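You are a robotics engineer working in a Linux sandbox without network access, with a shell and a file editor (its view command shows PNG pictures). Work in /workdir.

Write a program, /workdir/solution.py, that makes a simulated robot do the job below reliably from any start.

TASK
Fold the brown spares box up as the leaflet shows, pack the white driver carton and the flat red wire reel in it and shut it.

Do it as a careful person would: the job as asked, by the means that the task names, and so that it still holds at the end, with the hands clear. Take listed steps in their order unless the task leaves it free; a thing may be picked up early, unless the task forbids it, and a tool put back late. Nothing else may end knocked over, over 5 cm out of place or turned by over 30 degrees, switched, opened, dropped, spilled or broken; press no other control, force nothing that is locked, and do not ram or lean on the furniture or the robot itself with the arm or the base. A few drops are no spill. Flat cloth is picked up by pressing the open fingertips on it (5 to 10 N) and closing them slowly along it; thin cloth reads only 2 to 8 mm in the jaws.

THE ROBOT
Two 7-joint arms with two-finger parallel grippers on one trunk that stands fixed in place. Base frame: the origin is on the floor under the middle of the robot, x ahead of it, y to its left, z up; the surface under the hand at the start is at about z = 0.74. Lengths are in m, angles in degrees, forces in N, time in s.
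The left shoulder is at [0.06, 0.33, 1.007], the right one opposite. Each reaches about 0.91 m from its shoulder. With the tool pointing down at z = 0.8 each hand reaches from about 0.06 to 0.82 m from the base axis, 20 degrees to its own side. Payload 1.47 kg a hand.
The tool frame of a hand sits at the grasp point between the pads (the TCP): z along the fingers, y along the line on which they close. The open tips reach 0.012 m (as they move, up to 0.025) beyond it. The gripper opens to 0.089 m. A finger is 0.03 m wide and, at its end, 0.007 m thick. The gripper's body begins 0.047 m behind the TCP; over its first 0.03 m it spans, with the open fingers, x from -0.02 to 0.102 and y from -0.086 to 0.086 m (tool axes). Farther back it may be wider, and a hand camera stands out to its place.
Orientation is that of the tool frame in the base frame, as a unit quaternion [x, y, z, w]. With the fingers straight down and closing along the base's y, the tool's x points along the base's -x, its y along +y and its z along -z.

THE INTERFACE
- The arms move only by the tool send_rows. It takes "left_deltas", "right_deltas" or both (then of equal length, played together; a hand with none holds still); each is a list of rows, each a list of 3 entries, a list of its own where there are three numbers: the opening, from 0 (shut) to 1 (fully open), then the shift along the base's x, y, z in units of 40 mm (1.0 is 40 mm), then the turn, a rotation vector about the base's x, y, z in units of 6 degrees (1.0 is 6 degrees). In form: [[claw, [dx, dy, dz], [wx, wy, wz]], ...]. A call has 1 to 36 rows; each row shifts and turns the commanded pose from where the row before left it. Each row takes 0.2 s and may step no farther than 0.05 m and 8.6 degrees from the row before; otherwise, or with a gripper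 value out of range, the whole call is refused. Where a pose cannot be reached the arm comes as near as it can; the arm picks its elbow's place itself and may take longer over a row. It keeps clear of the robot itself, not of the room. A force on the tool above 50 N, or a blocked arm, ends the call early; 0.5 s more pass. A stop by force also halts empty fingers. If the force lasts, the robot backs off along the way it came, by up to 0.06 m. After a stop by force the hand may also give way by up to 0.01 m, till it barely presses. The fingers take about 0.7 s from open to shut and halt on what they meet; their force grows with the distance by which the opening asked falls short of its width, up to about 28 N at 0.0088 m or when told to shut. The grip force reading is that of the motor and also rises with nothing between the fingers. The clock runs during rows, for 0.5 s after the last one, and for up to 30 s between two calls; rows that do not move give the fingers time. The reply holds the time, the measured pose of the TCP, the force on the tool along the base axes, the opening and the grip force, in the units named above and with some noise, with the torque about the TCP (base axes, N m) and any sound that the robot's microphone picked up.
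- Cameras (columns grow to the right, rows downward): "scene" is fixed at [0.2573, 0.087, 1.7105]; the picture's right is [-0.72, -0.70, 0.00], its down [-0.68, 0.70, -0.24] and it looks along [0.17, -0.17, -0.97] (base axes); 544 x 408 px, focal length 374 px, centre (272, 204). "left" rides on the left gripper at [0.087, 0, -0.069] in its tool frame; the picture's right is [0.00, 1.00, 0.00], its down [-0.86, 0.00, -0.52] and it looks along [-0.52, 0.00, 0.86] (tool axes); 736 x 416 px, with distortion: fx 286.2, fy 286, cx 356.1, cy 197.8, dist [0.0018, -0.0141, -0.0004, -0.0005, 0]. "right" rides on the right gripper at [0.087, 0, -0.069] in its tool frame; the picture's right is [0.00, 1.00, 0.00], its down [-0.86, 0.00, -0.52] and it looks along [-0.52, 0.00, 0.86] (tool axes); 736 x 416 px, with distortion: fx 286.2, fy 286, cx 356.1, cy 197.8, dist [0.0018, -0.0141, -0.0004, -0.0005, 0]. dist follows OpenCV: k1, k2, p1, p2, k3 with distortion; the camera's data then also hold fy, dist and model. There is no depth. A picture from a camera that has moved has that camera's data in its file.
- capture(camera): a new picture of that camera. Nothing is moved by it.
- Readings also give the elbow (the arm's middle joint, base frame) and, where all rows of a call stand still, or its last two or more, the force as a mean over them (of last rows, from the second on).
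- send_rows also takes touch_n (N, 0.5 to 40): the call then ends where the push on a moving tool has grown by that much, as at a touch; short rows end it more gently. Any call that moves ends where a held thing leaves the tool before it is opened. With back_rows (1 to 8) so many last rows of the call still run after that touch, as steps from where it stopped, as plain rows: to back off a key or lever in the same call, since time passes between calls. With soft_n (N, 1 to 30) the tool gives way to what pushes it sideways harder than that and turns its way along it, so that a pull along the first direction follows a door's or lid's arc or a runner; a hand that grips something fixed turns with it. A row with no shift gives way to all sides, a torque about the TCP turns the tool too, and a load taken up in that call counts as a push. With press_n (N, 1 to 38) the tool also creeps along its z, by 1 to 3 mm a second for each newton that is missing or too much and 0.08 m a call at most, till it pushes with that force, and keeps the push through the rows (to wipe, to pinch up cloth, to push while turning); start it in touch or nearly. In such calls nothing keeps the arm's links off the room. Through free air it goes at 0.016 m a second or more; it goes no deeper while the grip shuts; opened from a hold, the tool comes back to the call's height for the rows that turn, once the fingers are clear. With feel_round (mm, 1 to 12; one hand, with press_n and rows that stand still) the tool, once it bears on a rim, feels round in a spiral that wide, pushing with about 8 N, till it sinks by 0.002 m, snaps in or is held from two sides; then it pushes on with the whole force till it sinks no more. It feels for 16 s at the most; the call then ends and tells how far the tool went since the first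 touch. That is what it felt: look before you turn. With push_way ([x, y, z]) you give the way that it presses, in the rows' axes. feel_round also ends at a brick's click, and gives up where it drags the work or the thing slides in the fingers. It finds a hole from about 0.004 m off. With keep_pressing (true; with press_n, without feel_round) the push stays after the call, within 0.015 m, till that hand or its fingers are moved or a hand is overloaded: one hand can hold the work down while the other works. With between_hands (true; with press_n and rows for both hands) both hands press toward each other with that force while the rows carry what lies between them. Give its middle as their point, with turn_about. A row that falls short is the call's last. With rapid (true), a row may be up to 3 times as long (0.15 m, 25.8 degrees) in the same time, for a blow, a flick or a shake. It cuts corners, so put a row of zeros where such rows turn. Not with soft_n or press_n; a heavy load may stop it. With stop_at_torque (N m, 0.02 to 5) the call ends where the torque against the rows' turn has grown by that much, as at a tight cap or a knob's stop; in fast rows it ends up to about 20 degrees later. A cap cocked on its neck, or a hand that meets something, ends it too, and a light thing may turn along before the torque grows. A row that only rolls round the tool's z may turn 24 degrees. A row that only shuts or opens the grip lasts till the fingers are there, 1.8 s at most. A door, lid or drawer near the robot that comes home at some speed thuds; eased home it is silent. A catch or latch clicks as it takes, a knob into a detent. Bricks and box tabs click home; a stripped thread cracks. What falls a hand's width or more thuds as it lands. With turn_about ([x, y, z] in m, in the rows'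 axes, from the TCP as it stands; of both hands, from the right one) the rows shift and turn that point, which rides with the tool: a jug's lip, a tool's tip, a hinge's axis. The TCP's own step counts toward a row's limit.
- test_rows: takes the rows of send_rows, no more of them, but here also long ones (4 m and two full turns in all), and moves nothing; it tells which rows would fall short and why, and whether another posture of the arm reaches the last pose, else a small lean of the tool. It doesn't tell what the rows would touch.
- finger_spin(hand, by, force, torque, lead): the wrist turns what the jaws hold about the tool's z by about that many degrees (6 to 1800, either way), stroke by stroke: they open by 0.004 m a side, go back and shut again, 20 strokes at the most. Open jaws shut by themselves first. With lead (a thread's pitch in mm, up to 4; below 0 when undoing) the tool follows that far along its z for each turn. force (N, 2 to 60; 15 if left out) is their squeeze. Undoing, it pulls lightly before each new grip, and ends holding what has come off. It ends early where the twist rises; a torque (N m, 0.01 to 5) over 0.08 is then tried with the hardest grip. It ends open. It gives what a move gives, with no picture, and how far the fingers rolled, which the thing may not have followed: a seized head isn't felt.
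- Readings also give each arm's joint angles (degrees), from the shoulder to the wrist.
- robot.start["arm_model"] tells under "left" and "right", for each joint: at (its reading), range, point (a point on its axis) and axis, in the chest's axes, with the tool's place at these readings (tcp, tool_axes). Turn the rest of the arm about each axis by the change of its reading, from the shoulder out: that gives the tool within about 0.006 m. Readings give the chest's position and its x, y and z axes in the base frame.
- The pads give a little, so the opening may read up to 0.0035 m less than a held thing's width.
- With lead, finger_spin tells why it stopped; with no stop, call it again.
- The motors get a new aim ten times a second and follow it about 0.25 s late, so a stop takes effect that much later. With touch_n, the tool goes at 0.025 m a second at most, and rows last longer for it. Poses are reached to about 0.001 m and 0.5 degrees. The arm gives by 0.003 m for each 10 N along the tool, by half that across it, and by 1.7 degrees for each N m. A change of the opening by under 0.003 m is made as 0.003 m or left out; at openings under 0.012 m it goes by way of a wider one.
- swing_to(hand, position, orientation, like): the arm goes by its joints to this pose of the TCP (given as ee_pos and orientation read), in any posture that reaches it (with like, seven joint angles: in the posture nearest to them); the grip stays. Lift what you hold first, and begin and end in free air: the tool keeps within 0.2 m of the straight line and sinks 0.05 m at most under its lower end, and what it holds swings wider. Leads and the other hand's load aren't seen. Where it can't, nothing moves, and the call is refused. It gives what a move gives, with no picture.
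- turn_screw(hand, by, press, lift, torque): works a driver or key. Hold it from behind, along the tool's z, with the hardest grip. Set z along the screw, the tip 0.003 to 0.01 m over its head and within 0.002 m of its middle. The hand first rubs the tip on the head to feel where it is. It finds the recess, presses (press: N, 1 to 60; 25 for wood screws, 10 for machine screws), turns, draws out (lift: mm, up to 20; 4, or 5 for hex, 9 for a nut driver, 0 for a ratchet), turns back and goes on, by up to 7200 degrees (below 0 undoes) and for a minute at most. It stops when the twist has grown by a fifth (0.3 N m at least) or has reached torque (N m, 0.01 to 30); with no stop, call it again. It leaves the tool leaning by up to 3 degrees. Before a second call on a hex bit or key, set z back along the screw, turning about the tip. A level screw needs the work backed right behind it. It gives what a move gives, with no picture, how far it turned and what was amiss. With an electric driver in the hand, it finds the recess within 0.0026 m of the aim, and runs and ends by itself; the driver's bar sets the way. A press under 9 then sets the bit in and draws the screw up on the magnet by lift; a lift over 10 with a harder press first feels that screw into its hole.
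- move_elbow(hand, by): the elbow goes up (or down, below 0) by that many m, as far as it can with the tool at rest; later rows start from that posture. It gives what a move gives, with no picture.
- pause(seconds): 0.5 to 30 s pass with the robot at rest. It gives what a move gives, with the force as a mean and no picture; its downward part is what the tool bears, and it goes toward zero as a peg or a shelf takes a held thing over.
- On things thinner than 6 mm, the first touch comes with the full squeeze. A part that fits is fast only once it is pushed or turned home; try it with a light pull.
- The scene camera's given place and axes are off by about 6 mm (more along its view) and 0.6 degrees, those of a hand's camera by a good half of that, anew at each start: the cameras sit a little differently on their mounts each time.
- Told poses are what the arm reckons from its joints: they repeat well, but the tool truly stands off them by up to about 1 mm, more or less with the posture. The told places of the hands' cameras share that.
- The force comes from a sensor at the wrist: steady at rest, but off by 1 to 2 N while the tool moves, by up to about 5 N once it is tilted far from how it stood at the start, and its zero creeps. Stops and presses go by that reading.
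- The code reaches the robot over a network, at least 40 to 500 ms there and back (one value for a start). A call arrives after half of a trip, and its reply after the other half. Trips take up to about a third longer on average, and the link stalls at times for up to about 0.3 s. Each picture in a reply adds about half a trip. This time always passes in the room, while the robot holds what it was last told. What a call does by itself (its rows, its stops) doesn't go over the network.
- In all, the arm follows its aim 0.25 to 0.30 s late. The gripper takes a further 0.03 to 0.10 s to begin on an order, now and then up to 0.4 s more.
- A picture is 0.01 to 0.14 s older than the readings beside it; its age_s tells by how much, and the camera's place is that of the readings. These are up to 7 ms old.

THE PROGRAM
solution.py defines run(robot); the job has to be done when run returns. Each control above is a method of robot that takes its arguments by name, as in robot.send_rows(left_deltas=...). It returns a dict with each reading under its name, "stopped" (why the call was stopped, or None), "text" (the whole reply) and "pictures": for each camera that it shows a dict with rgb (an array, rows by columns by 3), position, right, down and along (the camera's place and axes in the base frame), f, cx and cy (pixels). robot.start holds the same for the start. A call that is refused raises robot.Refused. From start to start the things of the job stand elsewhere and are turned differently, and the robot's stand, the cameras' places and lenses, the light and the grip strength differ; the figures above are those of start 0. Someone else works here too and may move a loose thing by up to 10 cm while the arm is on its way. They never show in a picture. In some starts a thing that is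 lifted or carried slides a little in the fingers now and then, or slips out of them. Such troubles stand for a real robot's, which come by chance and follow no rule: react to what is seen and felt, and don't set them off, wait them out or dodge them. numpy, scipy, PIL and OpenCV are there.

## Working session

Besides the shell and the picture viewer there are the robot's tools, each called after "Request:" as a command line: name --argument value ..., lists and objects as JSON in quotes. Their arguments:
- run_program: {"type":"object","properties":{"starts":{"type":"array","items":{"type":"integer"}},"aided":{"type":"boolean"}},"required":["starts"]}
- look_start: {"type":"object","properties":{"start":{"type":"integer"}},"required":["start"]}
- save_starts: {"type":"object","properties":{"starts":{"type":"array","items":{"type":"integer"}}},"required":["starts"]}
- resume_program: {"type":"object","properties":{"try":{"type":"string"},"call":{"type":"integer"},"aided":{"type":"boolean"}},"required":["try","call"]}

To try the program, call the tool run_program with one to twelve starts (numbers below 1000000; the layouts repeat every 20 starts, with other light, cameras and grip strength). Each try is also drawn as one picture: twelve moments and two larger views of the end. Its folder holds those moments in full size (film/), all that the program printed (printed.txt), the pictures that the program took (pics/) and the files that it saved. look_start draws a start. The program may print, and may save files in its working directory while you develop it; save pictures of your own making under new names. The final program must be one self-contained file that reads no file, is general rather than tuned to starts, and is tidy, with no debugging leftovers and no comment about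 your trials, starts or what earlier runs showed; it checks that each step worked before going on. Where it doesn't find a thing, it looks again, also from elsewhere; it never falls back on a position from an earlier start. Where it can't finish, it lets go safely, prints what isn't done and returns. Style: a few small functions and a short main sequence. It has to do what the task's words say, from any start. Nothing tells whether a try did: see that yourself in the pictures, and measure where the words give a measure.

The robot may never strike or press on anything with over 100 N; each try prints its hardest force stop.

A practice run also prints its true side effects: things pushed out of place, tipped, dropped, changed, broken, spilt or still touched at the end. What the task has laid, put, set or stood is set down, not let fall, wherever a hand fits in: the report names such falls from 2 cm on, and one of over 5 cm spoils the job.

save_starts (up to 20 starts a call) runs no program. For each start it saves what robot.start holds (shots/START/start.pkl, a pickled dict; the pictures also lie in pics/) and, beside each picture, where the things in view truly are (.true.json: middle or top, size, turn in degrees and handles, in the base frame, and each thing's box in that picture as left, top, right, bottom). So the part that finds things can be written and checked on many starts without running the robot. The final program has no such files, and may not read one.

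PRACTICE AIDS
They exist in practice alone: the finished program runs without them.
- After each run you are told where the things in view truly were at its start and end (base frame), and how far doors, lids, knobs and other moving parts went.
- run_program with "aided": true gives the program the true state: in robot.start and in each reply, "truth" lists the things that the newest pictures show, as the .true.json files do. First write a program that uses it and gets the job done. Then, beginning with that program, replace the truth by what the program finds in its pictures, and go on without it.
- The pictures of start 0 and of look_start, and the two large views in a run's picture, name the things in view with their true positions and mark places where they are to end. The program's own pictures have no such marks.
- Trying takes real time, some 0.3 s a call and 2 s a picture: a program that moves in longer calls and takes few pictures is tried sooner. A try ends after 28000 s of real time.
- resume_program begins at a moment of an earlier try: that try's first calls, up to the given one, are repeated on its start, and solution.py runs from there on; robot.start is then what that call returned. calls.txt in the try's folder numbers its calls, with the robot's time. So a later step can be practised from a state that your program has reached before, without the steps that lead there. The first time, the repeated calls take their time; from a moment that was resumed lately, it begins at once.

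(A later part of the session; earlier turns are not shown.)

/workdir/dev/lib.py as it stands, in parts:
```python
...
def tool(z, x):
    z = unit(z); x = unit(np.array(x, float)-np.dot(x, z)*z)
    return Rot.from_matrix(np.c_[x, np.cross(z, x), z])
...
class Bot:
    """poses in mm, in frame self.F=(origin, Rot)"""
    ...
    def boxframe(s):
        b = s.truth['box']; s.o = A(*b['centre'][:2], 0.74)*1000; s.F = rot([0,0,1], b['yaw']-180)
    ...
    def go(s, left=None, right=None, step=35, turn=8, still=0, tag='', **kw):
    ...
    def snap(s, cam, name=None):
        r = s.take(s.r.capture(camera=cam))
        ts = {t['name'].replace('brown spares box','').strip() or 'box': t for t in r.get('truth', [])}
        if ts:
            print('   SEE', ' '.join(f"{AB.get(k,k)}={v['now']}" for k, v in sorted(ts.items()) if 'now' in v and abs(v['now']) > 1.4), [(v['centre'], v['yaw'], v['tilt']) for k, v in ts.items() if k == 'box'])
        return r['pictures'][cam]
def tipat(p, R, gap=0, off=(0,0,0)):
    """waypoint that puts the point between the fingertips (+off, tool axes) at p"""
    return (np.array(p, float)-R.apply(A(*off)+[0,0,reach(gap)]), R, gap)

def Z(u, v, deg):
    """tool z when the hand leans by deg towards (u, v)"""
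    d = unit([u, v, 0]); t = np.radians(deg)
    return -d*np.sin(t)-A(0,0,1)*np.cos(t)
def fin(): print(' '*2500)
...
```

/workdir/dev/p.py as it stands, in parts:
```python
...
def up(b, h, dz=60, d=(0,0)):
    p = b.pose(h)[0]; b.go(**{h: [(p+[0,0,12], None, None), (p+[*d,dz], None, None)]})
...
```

```bash
cd /workdir; cat dev/lib.py; echo ------; cat dev/p.py; echo ------; cat dev/e14.py; echo -----; cat dev/e13.py; cat mk last mont
```

```text
import numpy as np, cv2, json
from scipy.spatial.transform import Rotation as Rot, Slerp
np.set_printoptions(precision=1, suppress=True, linewidth=200)
A = lambda *x: np.array(x, float)
def unit(v): v = np.array(v, float); return v/np.linalg.norm(v)
def tool(z, x):
    z = unit(z); x = unit(np.array(x, float)-np.dot(x, z)*z)
    return Rot.from_matrix(np.c_[x, np.cross(z, x), z])
def rot(axis, deg): return Rot.from_rotvec(unit(axis)*deg, degrees=True)
def reach(gap):
    s = (gap/2-9)/55
    return 12+55*np.sqrt(1-s*s)-42.04
AB = {'right side':'Sn','left side':'Sf','right back ear':'Enb','left back ear':'Efb','right front ear':'Enf','left front ear':'Eff','front wall':'FW','wall top':'WT','inner wall':'IW','back wall':'BW','lid':'LID','right lid wing':'Wn','left lid wing':'Wf','lid flap':'FL'}
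class Bot:
    """poses in mm, in frame self.F=(origin, Rot)"""
    def __init__(s, robot):
        s.r = robot; s.st = robot.start; s.o = A(0,0,0); s.F = Rot.identity(); s.truth = {}
        s.gap = {h: min(89, s.st[h+'_opening']*1000) for h in ('left','right')}
        s.take(s.st); s.cmd = {}; s.hold = set()
        for h in ('left','right'): s.sync(h)
    def sync(s, h):
        p = A(*s.st[h+'_ee_pos'])*1000; R = Rot.from_quat(s.st[h+'_orientation'])
        f = R.inv().apply(s.st.get(h+'_mean force', s.st[h+'_ft_force']))
        if np.linalg.norm(f) > 2: p = p-R.apply(f*[0.15,0.15,0.33])
        s.cmd[h] = (p, R)
    def aim(s, h):
        return s.F.inv().apply(s.cmd[h][0]-s.o), s.F.inv()*s.cmd[h][1]
    def take(s, r):
        if 'left_ee_pos' in r: s.st = r
        if r.get('pictures'):
            for t in r.get('truth', []): s.truth[t['name'].replace('brown spares box','').strip() or 'box'] = t
        return r
    def boxframe(s):
        b = s.truth['box']; s.o = A(*b['centre'][:2], 0.74)*1000; s.F = rot([0,0,1], b['yaw']-180)
    def pose(s, h):
        return s.F.inv().apply(A(*s.st[h+'_ee_pos'])*1000-s.o), s.F.inv()*Rot.from_quat(s.st[h+'_orientation'])
    def force(s, h):
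        return s.F.inv().apply(s.st.get(h+'_mean force', s.st[h+'_ft_force']))
    def show(s, tag='', hands=('left','right')):
        out = f"[{s.st['time_s']:.1f}] {tag}"
        for h in hands:
            p, R = s.pose(h); g = s.st[h+'_opening']*1000
            out += f" | {h[0]} tip{p+R.apply([0,0,reach(g)])} F{s.force(h)} g{g:.1f} q{[round(q) for q in s.st[h+'_joint angles']]}".replace(', ',',')
        if s.st.get('stopped'): out += ' STOP '+str(s.st['stopped'])[15:75]
        for l in s.st['text'].split('\n'):
            if 'sound' in l or 'hear' in l or 'short' in l: out += ' <<'+l
        print(out)
    def rows(s, h, pts, step, turn, counts=None):
        p, R = s.aim(h); g = s.gap[h]; out = []; ns = []
        for i, (q, Q, g1) in enumerate(pts):
            g1 = g if g1 is None else g1; Q = R if Q is None else Q; q = p if q is None else np.array(q, float)
            d = s.F.apply(q-p); w = s.F.apply((Q*R.inv()).as_rotvec(degrees=True))
            n = counts[i] if counts else int(max(np.ceil(np.linalg.norm(d)/step), np.ceil(np.linalg.norm(w)/turn), 1))
            ns.append(n)
            for k in range(n): out.append([float(np.clip((g+(g1-g)*(k+1)/n)/88.7,0,1)), (d/n/40).tolist(), (w/n/6).tolist()])
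            p, R, g = q, Q, g1
        return out, ns, g
    def go(s, left=None, right=None, step=35, turn=8, still=0, tag='', **kw):
        paths = {h: v for h, v in (('left', left), ('right', right)) if v}
        counts = None
        if len(paths) == 2:
            counts = np.max([s.rows(h, v, step, turn)[1] for h, v in paths.items()], 0).tolist()
        R = {}
        for h, v in paths.items():
            R[h], _, s.gap[h] = s.rows(h, v, step, turn, counts)
            R[h] += [[R[h][-1][0], [0,0,0], [0,0,0]]]*still
        n = len(R[h])
        for o in s.hold:
            if o not in R and not ('press_n' in kw or 'soft_n' in kw): R[o] = [[min(1, s.gap[o]/88.7), [0,0,0], [0,0,0]]]*n
        for i in range(0, n, 36):
            s.take(s.r.send_rows(**{h+'_deltas': v[i:i+36] for h, v in R.items()}, **kw))
            for h, v in R.items():
                p, Q = s.cmd[h]
                for r in v[i:i+36]: p = p+A(*r[1])*40; Q = Rot.from_rotvec(A(*r[2])*6, degrees=True)*Q
                s.cmd[h] = (p, Q)
                if h in paths and (s.st['stopped'] or 'press_n' in kw or 'soft_n' in kw or 'short' in s.st['text'] or (i+36 >= n and np.linalg.norm(s.force(h)) < 1.2)): s.sync(h)
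            if s.st['stopped']: break
        if tag or 'short' in s.st['text'] or (s.st['stopped'] and 'touch_n' not in kw): s.show(tag, sorted(R))
        return s.st
    def swing(s, h, p, R, like=None):
        m = 1 if h == 'left' else -1; w = s.F.apply(p-250*R.apply([0,0,1]))+s.o-[60,330*m,0]; x = (s.F*R).apply([1,0,0])
        az = np.degrees(np.arctan2(-m*w[1], w[0])); r = np.hypot(*w[:2])
        j7 = (np.degrees(np.arctan2(m*x[1], x[0]))+az+180) % 360-180
        kw = {'like': like or [az, float(np.interp(r,[200,700],[-45,60])), 0, float(np.interp(r,[200,700],[165,40])), 0, 70, j7]}
        s.take(s.r.swing_to(hand=h, position=((s.F.apply(p)+s.o)/1000).tolist(), orientation=(s.F*R).as_quat().tolist(), **kw))
        s.sync(h); s.show('swing', [h])
    def snap(s, cam, name=None):
        r = s.take(s.r.capture(camera=cam))
        ts = {t['name'].replace('brown spares box','').strip() or 'box': t for t in r.get('truth', [])}
        if ts:
            print('   SEE', ' '.join(f"{AB.get(k,k)}={v['now']}" for k, v in sorted(ts.items()) if 'now' in v and abs(v['now']) > 1.4), [(v['centre'], v['yaw'], v['tilt']) for k, v in ts.items() if k == 'box'])
        return r['pictures'][cam]
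def tipat(p, R, gap=0, off=(0,0,0)):
    """waypoint that puts the point between the fingertips (+off, tool axes) at p"""
    return (np.array(p, float)-R.apply(A(*off)+[0,0,reach(gap)]), R, gap)

def Z(u, v, deg):
    """tool z when the hand leans by deg towards (u, v)"""
    d = unit([u, v, 0]); t = np.radians(deg)
    return -d*np.sin(t)-A(0,0,1)*np.cos(t)
def fin(): print(' '*2500)
def press(b, h, R, p, n=25, side=(0,0), gap=0):
    """hold down by position, with the sideways force set"""
    b.hold.discard(h)
    b.go(**{h: [tipat([p[0],p[1],p[2]+12], R, gap)]})
    b.go(**{h: [tipat([p[0],p[1],p[2]-8], R, gap)]}, step=2, touch_n=4)
    for i in range(3):
        e = b.force(h)-A(*side, n)
        b.go(**{h: [(b.aim(h)[0]+e*[0.15,0.15,0.33], None, None)]}, step=3, still=2)
    b.hold.add(h)
------
DOWN = A(0,0,-1)
def up(b, h, dz=60, d=(0,0)):
    p = b.pose(h)[0]; b.go(**{h: [(p+[0,0,12], None, None), (p+[*d,dz], None, None)]})
def hold(b, h, R, p, n=35, way=None):
    b.go(**{h: [tipat([p[0],p[1],100], R)]}); b.go(**{h: [tipat([p[0],p[1],16], R)]})
    b.go(**{h: [tipat([p[0],p[1],-2], R)]}, step=2, touch_n=4)
    b.go(**{h: [(None,None,None)]}, still=8, press_n=n, keep_pressing=True, push_way=b.F.apply(unit(way if way is not None else [0,0,-1])).tolist(), tag='hold')
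def pry(b, h, e, n, r, H, top, sign=-1):
    n = unit([*n,0]); e = A(*e,0); R = tool([0,0,-1], sign*n); off = (-15*sign,0,0)
    b.go(**{h: [tipat(e+n*6+[0,0,80], R, 0, off), tipat(e+n*6+[0,0,8], R, 0, off)]})
    b.go(**{h: [tipat(e+n*6+[0,0,-6], R, 0, off)]}, step=2, touch_n=4)
    way = b.F.apply(-n).tolist()
    b.go(**{h: [(None,None,None)]}, still=10, press_n=H, push_way=way, tag='bite')
    p0 = b.aim(h)[0]; q = b.pose(h)[0]
    th = np.radians(np.linspace(0, top, 1+int(r*np.radians(top)/3))[1:])
    b.go(**{h: [(p0-n*r*(1-np.cos(t))+[0,0,r*np.sin(t)], None, None) for t in th]}, press_n=H, push_way=way, tag='lift')
    b.snap(h)
    b.go(**{h: [(q+n*8+[0,0,r*np.sin(th[-1])*0.8], None, None)]}, step=10)
    b.snap(h)
def fold(b, h, hinge, n, L, a0, a1, wait=0, sign=-1, lap=11, push=0):
    n = unit([*n,0]); c = A(*hinge,1.5); R = tool([0,0,-1], sign*n); off = (-15*sign,0,0)
    def at(a):
        t = np.radians(a); s, k = np.sin(t), np.cos(t)
        if a < 90: return tipat(c+n*(L*k+1.5*s-2*k)+[0,0,max(2, L*s-lap-12*k)], R, 0, off)
        return tipat(c+n*((L-lap)*k+1.5*s)+[0,0,(L-lap)*s-1.5*k], R, 0, off)
    b.go(**{h: [tipat(c+n*(L+7)+[0,0,3], R, 0, off)]})
    b.go(**{h: [at(a) for a in np.linspace(a0, a1, int((a1-a0)/8)+1)]}, step=8, still=3, tag='folded')
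    if push:
        t = np.radians(a1); way = b.F.apply(-n*np.sin(t)+[0,0,np.cos(t)]).tolist()
        b.go(**{h: [(None,None,None)]}, still=10, press_n=push, push_way=way, tag='push')
    if wait: b.take(b.r.pause(seconds=wait))
    b.snap(h)
    b.go(**{h: [at(a) for a in np.arange(a1-15, 89, -15)]+[tipat(c+n*30+[0,0,L-lap], R, 0, off), tipat(c+n*30+[0,0,100], R, 0, off)]}, step=15, still=3, tag='free')
    b.snap(h)
def ear(b, h, su, sv, x, a1=162, z=14, r=38, wait=0):
    R = tool(Z(su,0,6), x); c = A(su*93, sv*73, z)
    def at(a):
        t = np.radians(a); d = A(-su*np.sin(t), sv*np.cos(t), 0); n = A(-su*np.cos(t), -sv*np.sin(t), 0)
        m = abs(R.inv().apply(n)); s = max(15*m[0]+6*m[1], 8*m[0]+13*m[1])
        return c+r*d-n*(1.5+s)
    p = at(0)+[su*22,0,0]
    b.go(**{h: [tipat([*p[:2],100], R)]}); b.go(**{h: [tipat(p, R)]})
    b.go(**{h: [tipat(at(a), R) for a in np.linspace(0, a1, 15)]}, step=12, still=3, tag='ear')
    if wait: b.take(b.r.pause(seconds=wait))
    b.snap(h)
    b.go(**{h: [tipat(at(a), R) for a in np.arange(a1-20, 60, -20)]+[tipat(at(65)+[0,0,90], R)]}, step=20, still=3, tag='free')
    b.snap(h)

def turn(b, h, p, xs, z=DOWN):
    p0 = b.aim(h)[0]; p1 = tipat(p, tool(z, [*xs[-1],0]))[0]
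    b.go(**{h: [(p0+(p1-p0)*(i+1)/len(xs), tool(z, [*x,0]), None) for i, x in enumerate(xs)]})

def nudge(b, h, su, v, x):
    R = tool(DOWN, x); n = A(su,0,0); m = abs(R.inv().apply(n)); s = max(15*m[0]+6*m[1], 8*m[0]+13*m[1])
    P = lambda d, z: tipat([su*(93+s+d), v, z], R)
    b.go(**{h: [P(20,100), P(20,35), P(-1,35), P(-1,35), P(-1,35), P(12,35), P(12,100)]}, step=25, tag='nudge'); b.snap(h)
------
def run(robot):
    b = Bot(robot); b.boxframe()
    RL = tool(Z(0,1,30), [1,0,0])
    b.swing('left', *tipat([0,60,130], RL)[:2])
    b.swing('right', *tipat([-170,-20,120], tool([0,0,-1],[1,0,0]))[:2])
    hold(b, 'left', RL, [0,40], 35, [-0.3,0,-1])
    pry(b, 'right', (-146.5,-10), (-1,0), 55, 14, 50)
    fold(b, 'right', (-91.5,-10), (-1,0), 55, 20, 138, 20, push=9)
    up(b, 'left', 100, (0,60))
    b.snap('right'); b.boxframe()
    R = tool(DOWN, [0,1,0])
    b.go(right=[tipat([-95,-10,100], R, 50)]); b.go(right=[tipat([-95,-10,15], R, 50)])
    b.go(right=[tipat([-91.5,-10,15], R, 0)], still=4, tag='pinch')
    b.o = A(425,-120,740); b.F = Rot.identity()
    b.go(right=[tipat([-91.5,-10,15], R, 0)], step=10, turn=3, still=2)
    b.go(right=[(None,None,50)], still=3); up(b, 'right', 90)
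    b.snap('right'); b.boxframe()
    b.go(right=[tipat([100,-60,110], tool(DOWN,[-1,0,0]))])
    hold(b, 'left', RL, [-20,45], 35)
    pry(b, 'right', (146.5,-20), (1,0), 55, 14, 45)
    b.boxframe()
    fold(b, 'right', (91.5,-20), (1,0), 55, 20, 138, 20, push=9)
    ear(b, 'right', 1, -1, [-1,0,0])
    turn(b, 'right', [-100,-130,110], [(0,1),(1,0)])
    ear(b, 'right', -1, -1, [1,0,0])
    up(b, 'left', 110, (0,100))
    hold(b, 'right', tool(Z(0,-1,30), [1,0,0]), [0,-20], 30)
    b.snap('left'); b.boxframe()
    ear(b, 'left', 1, 1, [1,1,0]); nudge(b, 'left', 1, 55, [1,1,0])
    ear(b, 'left', -1, 1, [1,1,0]); nudge(b, 'left', -1, 55, [1,1,0])
    h = 'left'
    pry(b, h, (0,190.5), (0,1), 55, 12, 55, sign=1)
    fold(b, h, (0,134), (0,1), 55, 20, 125, 0, sign=1)
    R = tool(DOWN, [1,0,0])
    b.go(left=[tipat([0,150,110], R, 70)]); b.go(left=[tipat([0,150,25], R, 70)])
    b.go(left=[tipat([0,134,25], R, 0)], step=4, still=4, tag='pinch')
    b.go(left=[tipat([0,80+54*np.cos(t),25+50*np.sin(t)], R, 0) for t in np.radians(np.linspace(0,75,11)[1:])], step=8, still=2, tag='raised'); b.snap(h)
    p = b.pose(h)[0]
    b.go(left=[(p+[0,25,0], R, 80)], step=5, still=2); up(b, h, 50); b.snap(h)
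    fin()
-----
def run(robot):
    b = Bot(robot); b.snap('left'); b.boxframe(); h = 'left'
    R = tool(DOWN, [1,0,0])
    F1 = lambda v, z, g=50: tipat([0,v+g/2,z], R, g)
    b.go(left=[F1(160,120), F1(160,66)])
    for v, z in ((120,68),(90,70),(66,70),(51,64),(41,56),(40,45),(40,30),(40,12)):
        b.go(left=[F1(v,z)], step=5, still=2, tag=f'{v},{z}'); b.snap(h)
    for g in (30,18,10,0):
        b.go(left=[tipat([0,78.5-max(g,9.7)/2,12], R, g)], step=3, still=3, tag=f'g{g}'); b.snap(h)
    b.go(left=[(None,None,40)], still=3); b.snap(h)
    up(b, h, 90); b.snap(h)
    fin()
#!/bin/bash
cd /workdir; cat dev/lib.py $(for f in "$@"; do echo dev/$f.py; done) > solution.py; python3 -m py_compile solution.py
#!/bin/bash
cd /workdir; d=$(ls -d runs/* | sort -V | tail -1); echo $d; grep -v -e '^#LOG' -e '^ *$' $d/printed.txt | cut -c1-${2:-210} | tail -${1:-60}
#!/usr/bin/env python3
import sys,glob,cv2,numpy as np,re
run=sorted(glob.glob('/workdir/runs/'+(sys.argv[1] if sys.argv[1]!='l' else '')+'*'))[-1]
allp=sorted(glob.glob(f'{run}/pics/*.png'))
fs=[allp[int(a)] if a[0]=='-' else sorted(glob.glob(f'{run}/pics/{int(a):03d}_*.png'))[0] if a.isdigit() else glob.glob(f'{run}/{a}*')[0] for a in sys.argv[2:]]
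ims=[cv2.resize(cv2.imread(f),(736,416)) for f in fs]
for im,f in zip(ims,fs): cv2.putText(im,f.split('/')[-1],(5,20),0,0.6,(0,255,255),2)
if len(ims)%2 and len(ims)>1: ims.append(ims[0]*0)
cv2.imwrite('/workdir/tmp/m.png',np.vstack([np.hstack(ims[i:i+2]) for i in range(0,len(ims),2)]))
```

```bash
cd /workdir; ls runs runs/026_start0 runs/026_start0/pics | head -80; tail -15 runs/026_start0/calls.txt | cut -c1-200; cat runs/026_start0/printed.txt | cut -c1-220 | tail -40
```

```text
runs:
002_start0
003_start0
004_start0
005_start0
006_start0
007_start0
008_start0
009_start0
010_start0
011_start0
012_start0
013_start0
014_start0
015_start0
016_start0
017_start0
018_start0
019_start0
020_start0
021_start0
022_start0
023_start0
024_start0
025_start0
026_start0

runs/026_start0:
calls.txt
film
film.png
pics
printed.txt
solution.py

runs/026_start0/pics:
000_left.json
000_left.png
000_right.json
000_right.png
000_scene.json
000_scene.png
015_right.json
015_right.png
017_right.json
017_right.png
024_right.json
024_right.png
026_right.json
026_right.png
029_right.json
029_right.png
038_right.json
038_right.png
052_right.json
052_right.png
054_right.json
054_right.png
061_right.json
061_right.png
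063_right.json
063_right.png
068_right.json
068_right.png
071_right.json
071_right.png
077_right.json
077_right.png
079_right.json
079_right.png
087_left.json
087_left.png
091_left.json
091_left.png
094_left.json
094_left.png
096_left.json
096_left.png
101_left.json
101_left.png
89 238.3 s send_rows
90 238.7 s capture
91 239.9 s send_rows
92 245.6 s send_rows
93 246.0 s capture
94 249.5 s send_rows
95 249.8 s capture
96 253.3 s send_rows
97 254.9 s send_rows
98 257.6 s send_rows
99 260.8 s send_rows
100 261.2 s capture
101 264.0 s send_rows
102 265.5 s send_rows
103 265.9 s capture
[116.7] folded | r tip[ 76.6 -20.1  34.2] F[ 3.3 -1.   1.7] g0.0 q[23,17,0,126,0,36,-156]
[119.7] push | r tip[ 73.4 -19.8  30.8] F[ 4.9 -1.6  4.8] g0.0 q[23,17,0,127,0,35,-156]
   SEE Efb=-13.8 Eff=-13.8 Sf=141.4 Sn=83.1 [([0.427, -0.123, 0.741], 179.0, 0)]
[144.8] free | r tip[133.1 -20.9  98.1] F[-0.1  0.  -0.3] g0.0 q[20,19,0,111,0,51,-158]
   SEE Sf=84.3 Sn=83.1 [([0.427, -0.123, 0.741], 179.0, 0)]
[154.1] ear | r tip[ 64.1 -42.2  13.7] F[-0.6 -0.1 -0.1] g0.0 q[19,20,1,125,3,41,-161]
   SEE Efb=159.5 Sf=78.4 Sn=83.1 [([0.427, -0.124, 0.741], 179.0, 0)]
[158.2] free | r tip[  65.9 -104.   104.5] F[-0.2  0.1 -0.1] g0.0 q[13,7,0,125,2,54,-168]
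   SEE Efb=89.3 Sf=76.1 Sn=83.1 [([0.427, -0.124, 0.741], 179.0, 0)]
[171.8] ear | r tip[-64.1 -42.2  14.2] F[ 0.4 -0.1 -0.1] g0.0 q[-3,-3,33,160,-4,17,35]
   SEE Efb=89.3 Sf=76.1 Enb=162.4 Sn=77.7 [([0.428, -0.124, 0.741], 179.0, 0)]
[175.9] free | r tip[ -65.9 -104.   103.3] F[-0.2 -0.3 -0.1] g0.0 q[2,-28,21,161,11,40,13]
   SEE Efb=89.3 Sf=76.1 Enb=88.3 Sn=75.4 [([0.428, -0.124, 0.741], 179.0, 0)]
[187.6] hold | r tip[  0.6 -20.3   3.8] F[-8.  -3.1 26.1] g0.0 q[12,12,5,144,66,31,-42]
   SEE Efb=89.3 Sf=76.1 Enb=88.3 Sn=75.4 [([0.428, -0.123, 0.741], 179.0, 0)]
[196.8] ear | l tip[65.6 41.8 13.6] F[-0.6  0.4  0.3] g0.0 q[26,43,20,89,-11,55,92]
   SEE Efb=89.3 Eff=157.5 Sf=74.9 Enb=88.3 Sn=75.4 [([0.429, -0.123, 0.741], 179.0, 0)]
[200.8] free | l tip[ 66.1 104.8 103.8] F[-0.2 -0.1  0.3] g0.0 q[20,28,21,97,-7,61,86]
   SEE Efb=89.3 Eff=85.1 Sf=74.0 Enb=88.3 Sn=75.4 [([0.429, -0.123, 0.741], 179.0, 0)]
[205.8] nudge | l tip[121.1  55.4  99.6] F[-0.3  0.1  0.1] g0.0 q[26,39,19,81,-14,62,91]
   SEE Efb=89.2 Eff=85.1 Sf=84.9 Enb=88.3 Sn=75.4 [([0.429, -0.122, 0.741], 179.0, 0)]
[215.0] ear | l tip[-63.8  42.4  14. ] F[0.4 0.2 0.1] g0.0 q[32,24,22,122,-25,34,118]
   SEE Efb=89.2 Eff=85.1 Sf=84.9 Enb=88.3 Enf=162.5 Sn=77.9 [([0.429, -0.122, 0.741], 179.0, 0)]
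[219.1] free | l tip[-65.5 103.9 104.3] F[-0.2 -0.1  0.3] g0.0 q[24,4,27,131,-10,42,102]
   SEE Efb=89.2 Eff=85.1 Sf=84.9 Enb=88.3 Enf=88.1 Sn=77.8 [([0.429, -0.122, 0.741], 179.0, 0)]
[223.3] nudge | l tip[-120.1   55.   100.5] F[ 0.1 -0.5  0.6] g0.0 q[28,8,30,126,-6,46,106]
   SEE Efb=89.2 Eff=85.1 Sf=84.9 Enb=88.3 Enf=88.1 Sn=83.8 [([0.429, -0.122, 0.741], 179.0, 0)]
[231.8] bite | l tip[  0.5 207.7  -0.3] F[-1.1 10.4  4.7] g0.0 q[17,18,16,133,-10,30,131]
[236.1] lift | l tip[  1.  187.   45.4] F[-1.8  7.3  4.6] g0.0 q[17,13,18,130,-7,38,130]
   SEE IW=14.9 Efb=89.2 Eff=85.1 Sf=84.8 Enb=88.3 Enf=88.1 Sn=83.7 WT=36.5 [([0.43, -0.123, 0.741], 179.0, 0)]
   SEE Efb=89.2 Eff=85.1 Sf=84.8 Enb=88.3 Enf=88.1 Sn=83.7 WT=13.8 [([0.43, -0.123, 0.741], 179.0, 0)]
[245.6] folded | l tip[  0.5 126.8  38.4] F[0.5 2.4 1.7] g0.0 q[24,20,18,122,-9,39,137]
   SEE FW=4.5 IW=10.1 Efb=89.2 Eff=85.1 Sf=84.8 Enb=88.2 Enf=88.1 Sn=83.7 WT=109.8 [([0.431, -0.124, 0.741], 179.0, 0)]
[249.5] free | l tip[ -0.4 179.6 100.9] F[-0.3 -0.1  0.4] g0.0 q[18,6,18,128,-2,46,127]
   SEE Efb=89.2 Eff=85.1 Sf=84.8 Enb=88.2 Enf=88.1 Sn=83.7 WT=57.7 [([0.431, -0.124, 0.741], 179.0, 0)]
[257.6] pinch | l tip[  0.2 132.5  25.6] F[ 0.7 -2.4  0.5] g2.7 q[16,21,25,124,-15,37,50]
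[260.8] raised | l tip[ 0.2 96.2 74.3] F[-1.3  4.7  2.6] g2.7 q[19,20,27,116,-13,46,52]
   SEE FW=68.0 IW=-6.6 Efb=89.2 Eff=86.1 Sf=84.4 Enb=88.2 Enf=88.1 Sn=83.7 WT=29.4 [([0.431, -0.124, 0.741], 179.0, 0)]
   SEE FW=32.9 Efb=89.2 Eff=85.1 Sf=84.4 Enb=88.2 Enf=88.1 Sn=83.7 WT=54.4 [([0.431, -0.124, 0.741], 179.0, 0)]
                                                                                                                                                                                                                            
```

```bash
cd /workdir; ls start0 start0/pics; ./mont 026 -1 -2 -3 -4
```

```text
start0:
pics

start0/pics:
000_left.json
000_left.png
000_right.json
000_right.png
000_scene.json
000_scene.png
```

View /workdir/tmp/m.png

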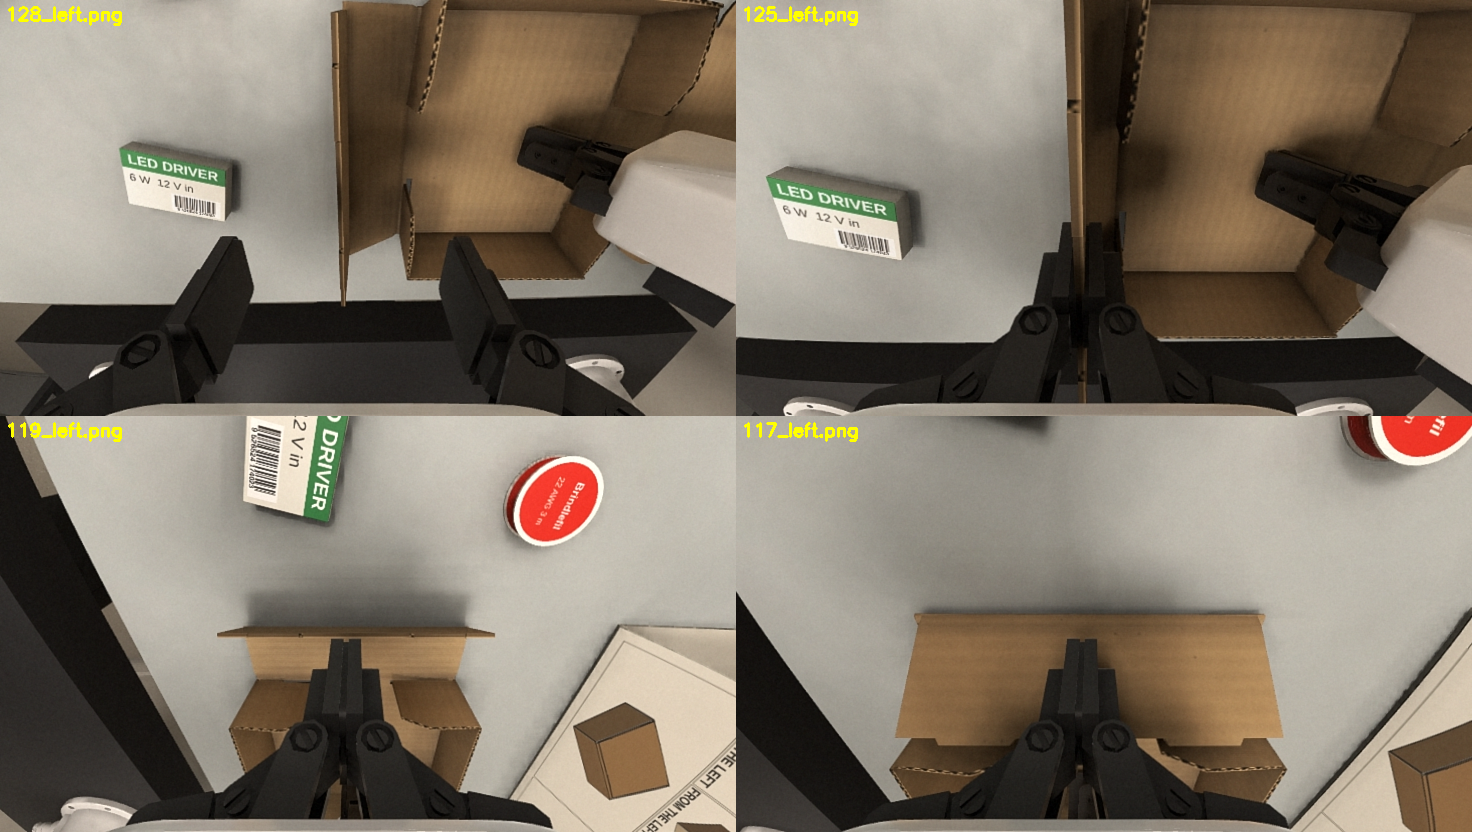

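View /workdir/runs/026_start0/film.png

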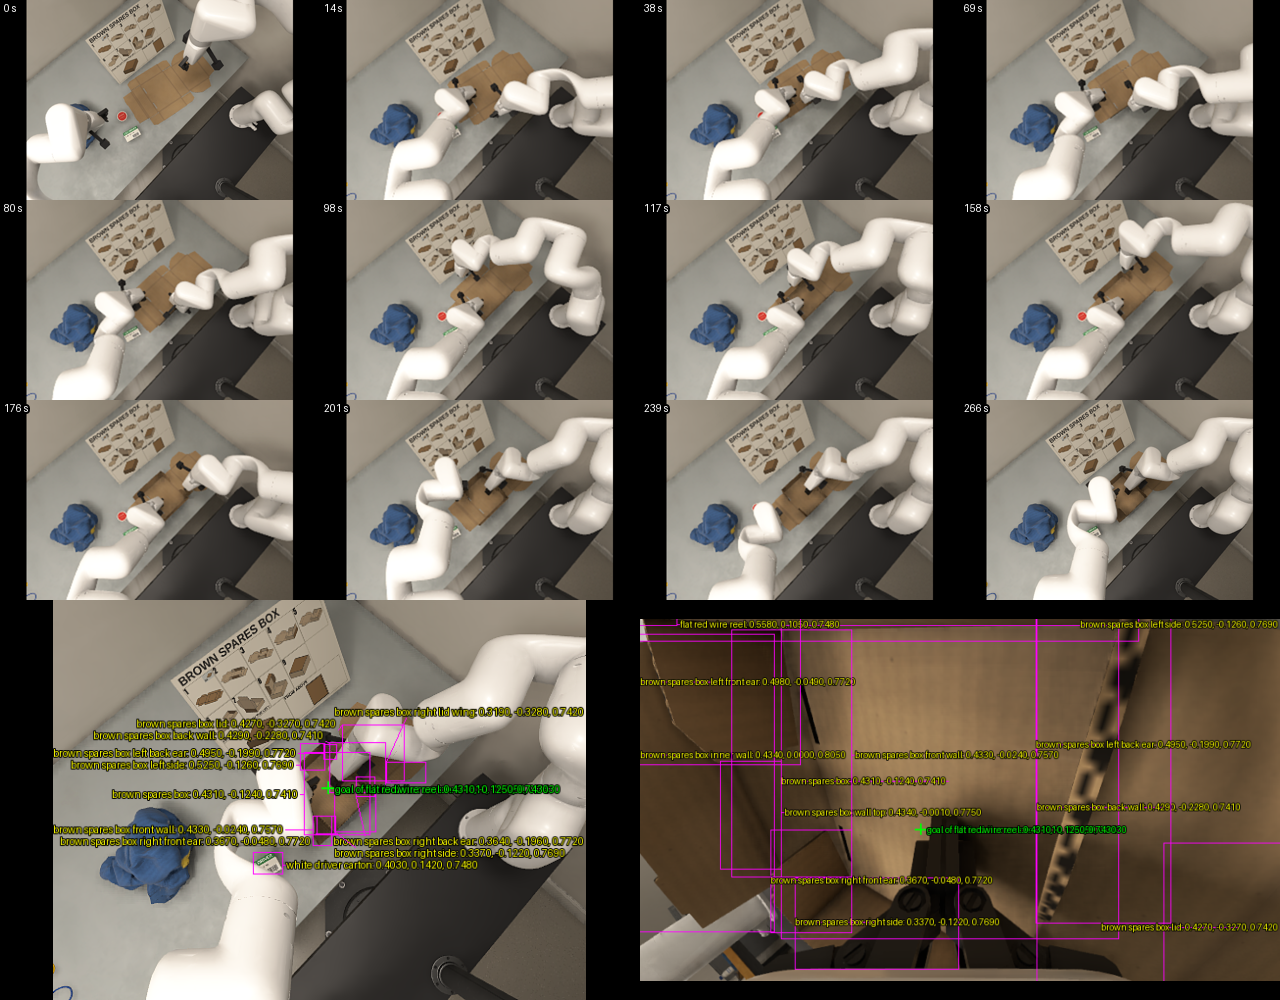

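```bash
cd /workdir; cat > dev/e15.py <<'E'
def run(robot):
    b = Bot(robot); b.snap('left'); b.boxframe(); h = 'left'
    def F2(v, z, lean, g):
        return tipat([0,v,z], tool(Z(0,1,lean), [1,0,0]), g, (0,-g/2,0))
    b.go(left=[F2(200,110,25,48), F2(195,48,25,48)])
    for v, z, l in ((130,48,25),(100,48,25),(79.5,48,25),(79,47,15),(78.5,45,5),(78.5,38,0),(78.5,26,0),(78.5,12,0)):
        b.go(left=[F2(v,z,l,48)], step=5, turn=3, still=2, tag=f'{v},{z}'); b.snap(h)
    for g in (30,18,10):
        b.go(left=[F2(78.5,12,0,g)], step=3, still=3, tag=f'g{g}'); b.snap(h)
    b.go(left=[(None,None,0)], still=3, tag='shut'); b.snap(h)
    b.go(left=[(None,None,40)], still=3); b.snap(h)
    up(b, h, 90); b.snap(h)
    fin()
E
./mk p e15
```

```text
(no output)
```

Request:
resume_program --try "026_start0" --call 103 --aided true

```text
start 0: the program ran to its end; ended at 310 s after 30 calls; force stops 0; side effects: spares box is still touched; picture: runs/027_start0/film.png
truly, at the start (base frame, m): brown spares box middle [0.463, -0.128, 0.741], turned 169.0 degrees; white driver carton middle [0.403, 0.142, 0.748], turned -105.0 degrees; brown spares box inside top [0.462, -0.13, 0.743], turned 169.0 degrees; flat red wire reel middle [0.507, 0.115, 0.748], turned -106.0 degrees; blue workshop t-shirt middle [0.628, 0.308, 0.784], its own corners (two of the hem, then the upper outer ends) [[0.722, 0.316, 0.744], [0.618, 0.289, 0.742], [0.708, 0.437, 0.752], [0.697, 0.248, 0.741]], the middle of its top edge [0.517, 0.34, 0.744], 12% lying open; brown spares box inner wall middle [0.495, 0.034, 0.741], turned to -0.0 degrees (shut 90.0, open 0.0); brown spares box wall top middle [0.489, 0.005, 0.741], turned to -0.0 degrees (shut 90.0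, open 0.0); brown spares box back wall middle [0.443, -0.23, 0.741], turned to -0.0 degrees (shut 90.0, open 0.0); brown spares box right back ear middle [0.326, -0.206, 0.741], turned to 0.0 degrees (shut 90.0, open 0.0); brown spares box lid middle [0.423, -0.327, 0.741], turned to 0.0 degrees (shut 90.0, open 0.0); brown spares box front wall middle [0.483, -0.026, 0.741], turned to -0.0 degrees (shut 90.0, open 0.0); brown spares box right lid wing middle [0.317, -0.31, 0.741], turned to 0.0 degrees (shut 90.0, open 0.0); brown spares box right front ear middle [0.366, -0.004, 0.741], turned to -0.0 degrees (shut 90.0, open 0.0); brown spares box right side middle [0.346, -0.105, 0.741], turned to -0.0 degrees (shut 90.0, open 0.0); brown spares box left back ear middle [0.56, -0.252, 0.741], turned to 0.0 degrees (shut 90.0, open 0.0); brown spares box left lid wing middle [0.529, -0.352, 0.741], turned to 0.0 degrees (shut 90.0, open 0.0)
truly, at the end (base frame, m): brown spares box middle [0.432, -0.123, 0.741], turned 179.0 degrees; white driver carton middle [0.403, 0.142, 0.748], turned -105.0 degrees; brown spares box inside top [0.432, -0.125, 0.743], turned 179.0 degrees; flat red wire reel middle [0.558, 0.105, 0.748], turned -103.0 degrees; brown spares box inner wall middle [0.433, -0.04, 0.803], turned to 43.5 degrees (shut 90.0, open 0.0); brown spares box back wall middle [0.43, -0.228, 0.742], turned to 0.2 degrees (shut 90.0, open 0.0); brown spares box left back ear middle [0.495, -0.198, 0.771], turned to 89.2 degrees (shut 90.0, open 0.0); brown spares box right back ear middle [0.365, -0.196, 0.772], turned to 88.2 degrees (shut 90.0, open 0.0); brown spares box wall top middle [0.434, -0.014, 0.788], turned to 58.9 degrees (shut 90.0, open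 0.0); brown spares box right side middle [0.337, -0.122, 0.769], turned to 83.8 degrees (shut 90.0, open 0.0); brown spares box left side middle [0.526, -0.125, 0.769], turned to 84.9 degrees (shut 90.0, open 0.0); brown spares box front wall middle [0.433, -0.03, 0.763], turned to 51.9 degrees (shut 90.0, open 0.0); brown spares box right front ear middle [0.368, -0.048, 0.772], turned to 88.1 degrees (shut 90.0, open 0.0); brown spares box left front ear middle [0.498, -0.049, 0.772], turned to 85.1 degrees (shut 90.0, open 0.0); brown spares box lid middle [0.428, -0.327, 0.742], turned to -0.2 degrees (shut 90.0, open 0.0); brown spares box right lid wing middle [0.32, -0.328, 0.742], turned to 0.0 degrees (shut 90.0, open 0.0)
truly, parts that move: brown spares box inner wall turns from 90 (shut) to 0 (open) degrees: -0 at the start, -6.6 to 75.9 on the way, 43.5 at the end; brown spares box wall top turns from 90 (shut) to 0 (open) degrees: -0 at the start, -0 to 109.8 on the way, 58.9 at the end; brown spares box back wall turns from 90 (shut) to 0 (open) degrees: -0 at the start, -0.5 to 0.2 on the way, 0.2 at the end; brown spares box right back ear turns from 90 (shut) to 0 (open) degrees: 0 at the start, -10.2 to 162.4 on the way, 88.2 at the end; brown spares box lid turns from 90 (shut) to 0 (open) degrees: 0 at the start, -0.2 to 0.2 on the way, -0.2 at the end; brown spares box front wall turns from 90 (shut) to 0 (open) degrees: -0 at the start, -0 to 91 on the way, 51.9 at the end; brown spares box right lid wing turns from 90 (shut) to 0 (open) degrees: 0 at the start, 0 to 0 on the way, 0 at the end; brown spares box right front ear turns from 90 (shut) to 0 (open) degrees: -0 at the start, -10.2 to 162.6 on the way, 88.1 at the end
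```

```bash
cd /workdir; ./last 40 200
```

```text
runs/027_start0
   SEE FW=32.9 Efb=89.2 Eff=85.1 Sf=84.4 Enb=88.2 Enf=88.1 Sn=83.7 WT=54.4 [([0.431, -0.124, 0.741], 179.0, 0)]
[272.8] 130,48 | l tip[  0.9 107.9  58.8] F[-0.3  1.2  1.2] g48.3 q[11,15,27,132,36,23,4]
   SEE FW=55.8 IW=3.3 Efb=89.2 Eff=85.1 Sf=84.4 Enb=88.2 Enf=88.1 Sn=83.7 WT=82.2 [([0.431, -0.124, 0.741], 179.0, 0)]
[276.0] 100,48 | l tip[ 0.4 77.7 58.3] F[0.2 1.8 1.3] g48.3 q[15,18,26,129,32,22,10]
   SEE FW=67.2 IW=4.4 Efb=89.2 Eff=86.5 Sf=84.1 Enb=88.2 Enf=88.1 Sn=83.7 WT=89.5 [([0.431, -0.124, 0.741], 179.0, 0)]
[278.9] 79.5,48 | l tip[ 0.4 57.6 59.1] F[-0.2  2.7  3.1] g49.0 q[18,20,25,127,30,22,14]
   SEE FW=88.9 IW=3.6 Efb=89.2 Eff=100.3 Sf=84.3 Enb=88.2 Enf=101.4 Sn=84.0 WT=72.3 [([0.431, -0.124, 0.741], 179.0, 0)]
[282.1] 79,47 | l tip[ 0.3 54.9 55.5] F[-0.9  2.2  4.5] g48.3 q[29,21,15,121,12,29,32]
   SEE FW=91.0 IW=10.0 Efb=89.2 Eff=103.9 Sf=86.0 Enb=88.2 Enf=105.2 Sn=85.9 WT=74.2 [([0.431, -0.124, 0.741], 179.0, 0)]
[284.8] 78.5,45 | l tip[ 0.5 53.8 51.8] F[-3.8  5.3 10.6] g50.3 q[38,24,9,114,0,39,45]
   SEE FW=90.9 IW=24.2 Efb=89.2 Eff=103.4 Sf=86.9 Enb=88.2 Enf=104.8 Sn=87.1 WT=71.0 [([0.431, -0.124, 0.741], 179.0, 0)]
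[287.1] 78.5,38 | l tip[ 0.6 53.4 47.9] F[-6.   6.8 18. ] g52.0 q[41,26,7,109,-5,45,49]
   SEE FW=90.9 IW=38.0 Efb=89.2 Eff=102.3 Sf=87.6 Enb=88.2 Enf=103.8 Sn=88.1 WT=66.0 [([0.432, -0.124, 0.741], 179.0, 0)]
[290.1] 78.5,26 | l tip[ 1.6 55.3 27.2] F[-0.1  3.1  5. ] g48.3 q[41,28,6,110,-5,42,50] STOP 5 (left hand): the held thing left the tool; the commanded p
   SEE FW=89.9 IW=29.8 Efb=89.2 Eff=91.1 Sf=90.1 Enb=88.2 Enf=91.5 Sn=90.2 WT=96.1 [([0.432, -0.124, 0.741], 179.0, 0)]
[292.5] 78.5,12 | l tip[ 2.5 53.9 21.5] F[-2.2  7.5 13.4] g50.7 q[40,29,7,111,-4,39,48]
   SEE FW=90.4 IW=31.1 Efb=89.2 Eff=90.7 Sf=90.1 Enb=88.2 Enf=91.4 Sn=90.2 WT=96.5 [([0.432, -0.124, 0.741], 179.0, 0)]
[295.4] g30 | l tip[ 2.1 63.9 16. ] F[2.6 3.2 4.2] g32.0 q[40,28,6,112,-4,40,48]
   SEE FW=89.1 IW=52.8 Efb=89.2 Eff=89.6 Sf=90.0 Enb=88.2 Enf=89.6 Sn=90.0 WT=97.2 [([0.432, -0.124, 0.741], 179.0, 0)]
[298.1] g18 | l tip[ 2.  68.2 15.9] F[3.  1.3 3.3] g23.1 q[40,28,6,113,-4,39,48]
   SEE FW=88.9 IW=64.2 Efb=89.2 Eff=89.6 Sf=90.0 Enb=88.2 Enf=89.6 Sn=90.0 WT=96.2 [([0.432, -0.124, 0.741], 179.0, 0)]
[301.0] g10 | l tip[ 2.1 69.3 16.4] F[ 4.6 -4.1  0.9] g21.1 q[39,27,7,114,-4,38,47]
   SEE FW=88.9 IW=74.3 Efb=89.2 Eff=89.5 Sf=89.6 Enb=88.2 Enf=89.5 Sn=89.6 WT=89.1 [([0.432, -0.124, 0.741], 179.0, 0)]
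[303.2] shut | l tip[ 2.  69.5 16.4] F[ 4.  -2.7  1.5] g20.7 q[39,27,7,114,-4,38,47]
   SEE FW=88.9 IW=75.9 Efb=89.2 Eff=89.5 Sf=89.6 Enb=88.2 Enf=89.5 Sn=89.6 WT=88.0 [([0.432, -0.123, 0.741], 179.0, 0)]
   SEE FW=88.1 IW=65.2 Efb=89.2 Eff=89.5 Sf=89.2 Enb=88.2 Enf=89.5 Sn=89.2 WT=85.5 [([0.432, -0.123, 0.741], 179.0, 0)]
   SEE FW=51.9 IW=43.5 Efb=89.2 Eff=85.1 Sf=84.9 Enb=88.2 Enf=88.1 Sn=83.8 WT=58.9 [([0.432, -0.123, 0.741], 179.0, 0)]
```

```bash
cd /workdir; ./mont 027 -8 -7 -6 -3 -2 -1; ls runs/027_start0/film; cat runs/027_start0/calls.txt | tail -32
```

```text
00_0s.png
01_21s.png
02_38s.png
03_74s.png
04_91s.png
05_105s.png
06_149s.png
07_167s.png
08_201s.png
09_239s.png
10_269s.png
11_310s.png
102 265.5 s send_rows
103 265.9 s capture
104 266.4 s capture
105 268.7 s send_rows
106 272.8 s send_rows
107 273.2 s capture
108 276.0 s send_rows
109 276.4 s capture
110 278.9 s send_rows
111 279.3 s capture
112 282.1 s send_rows
113 282.5 s capture
114 284.8 s send_rows
115 285.2 s capture
116 287.1 s send_rows
117 287.4 s capture
118 290.1 s send_rows
119 290.5 s capture
120 292.5 s send_rows
121 292.9 s capture
122 295.4 s send_rows
123 295.8 s capture
124 298.1 s send_rows
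125 298.4 s capture
126 301.0 s send_rows
127 301.4 s capture
128 303.2 s send_rows
129 303.6 s capture
130 306.7 s send_rows
131 307.1 s capture
132 308.9 s send_rows
133 309.3 s capture
```

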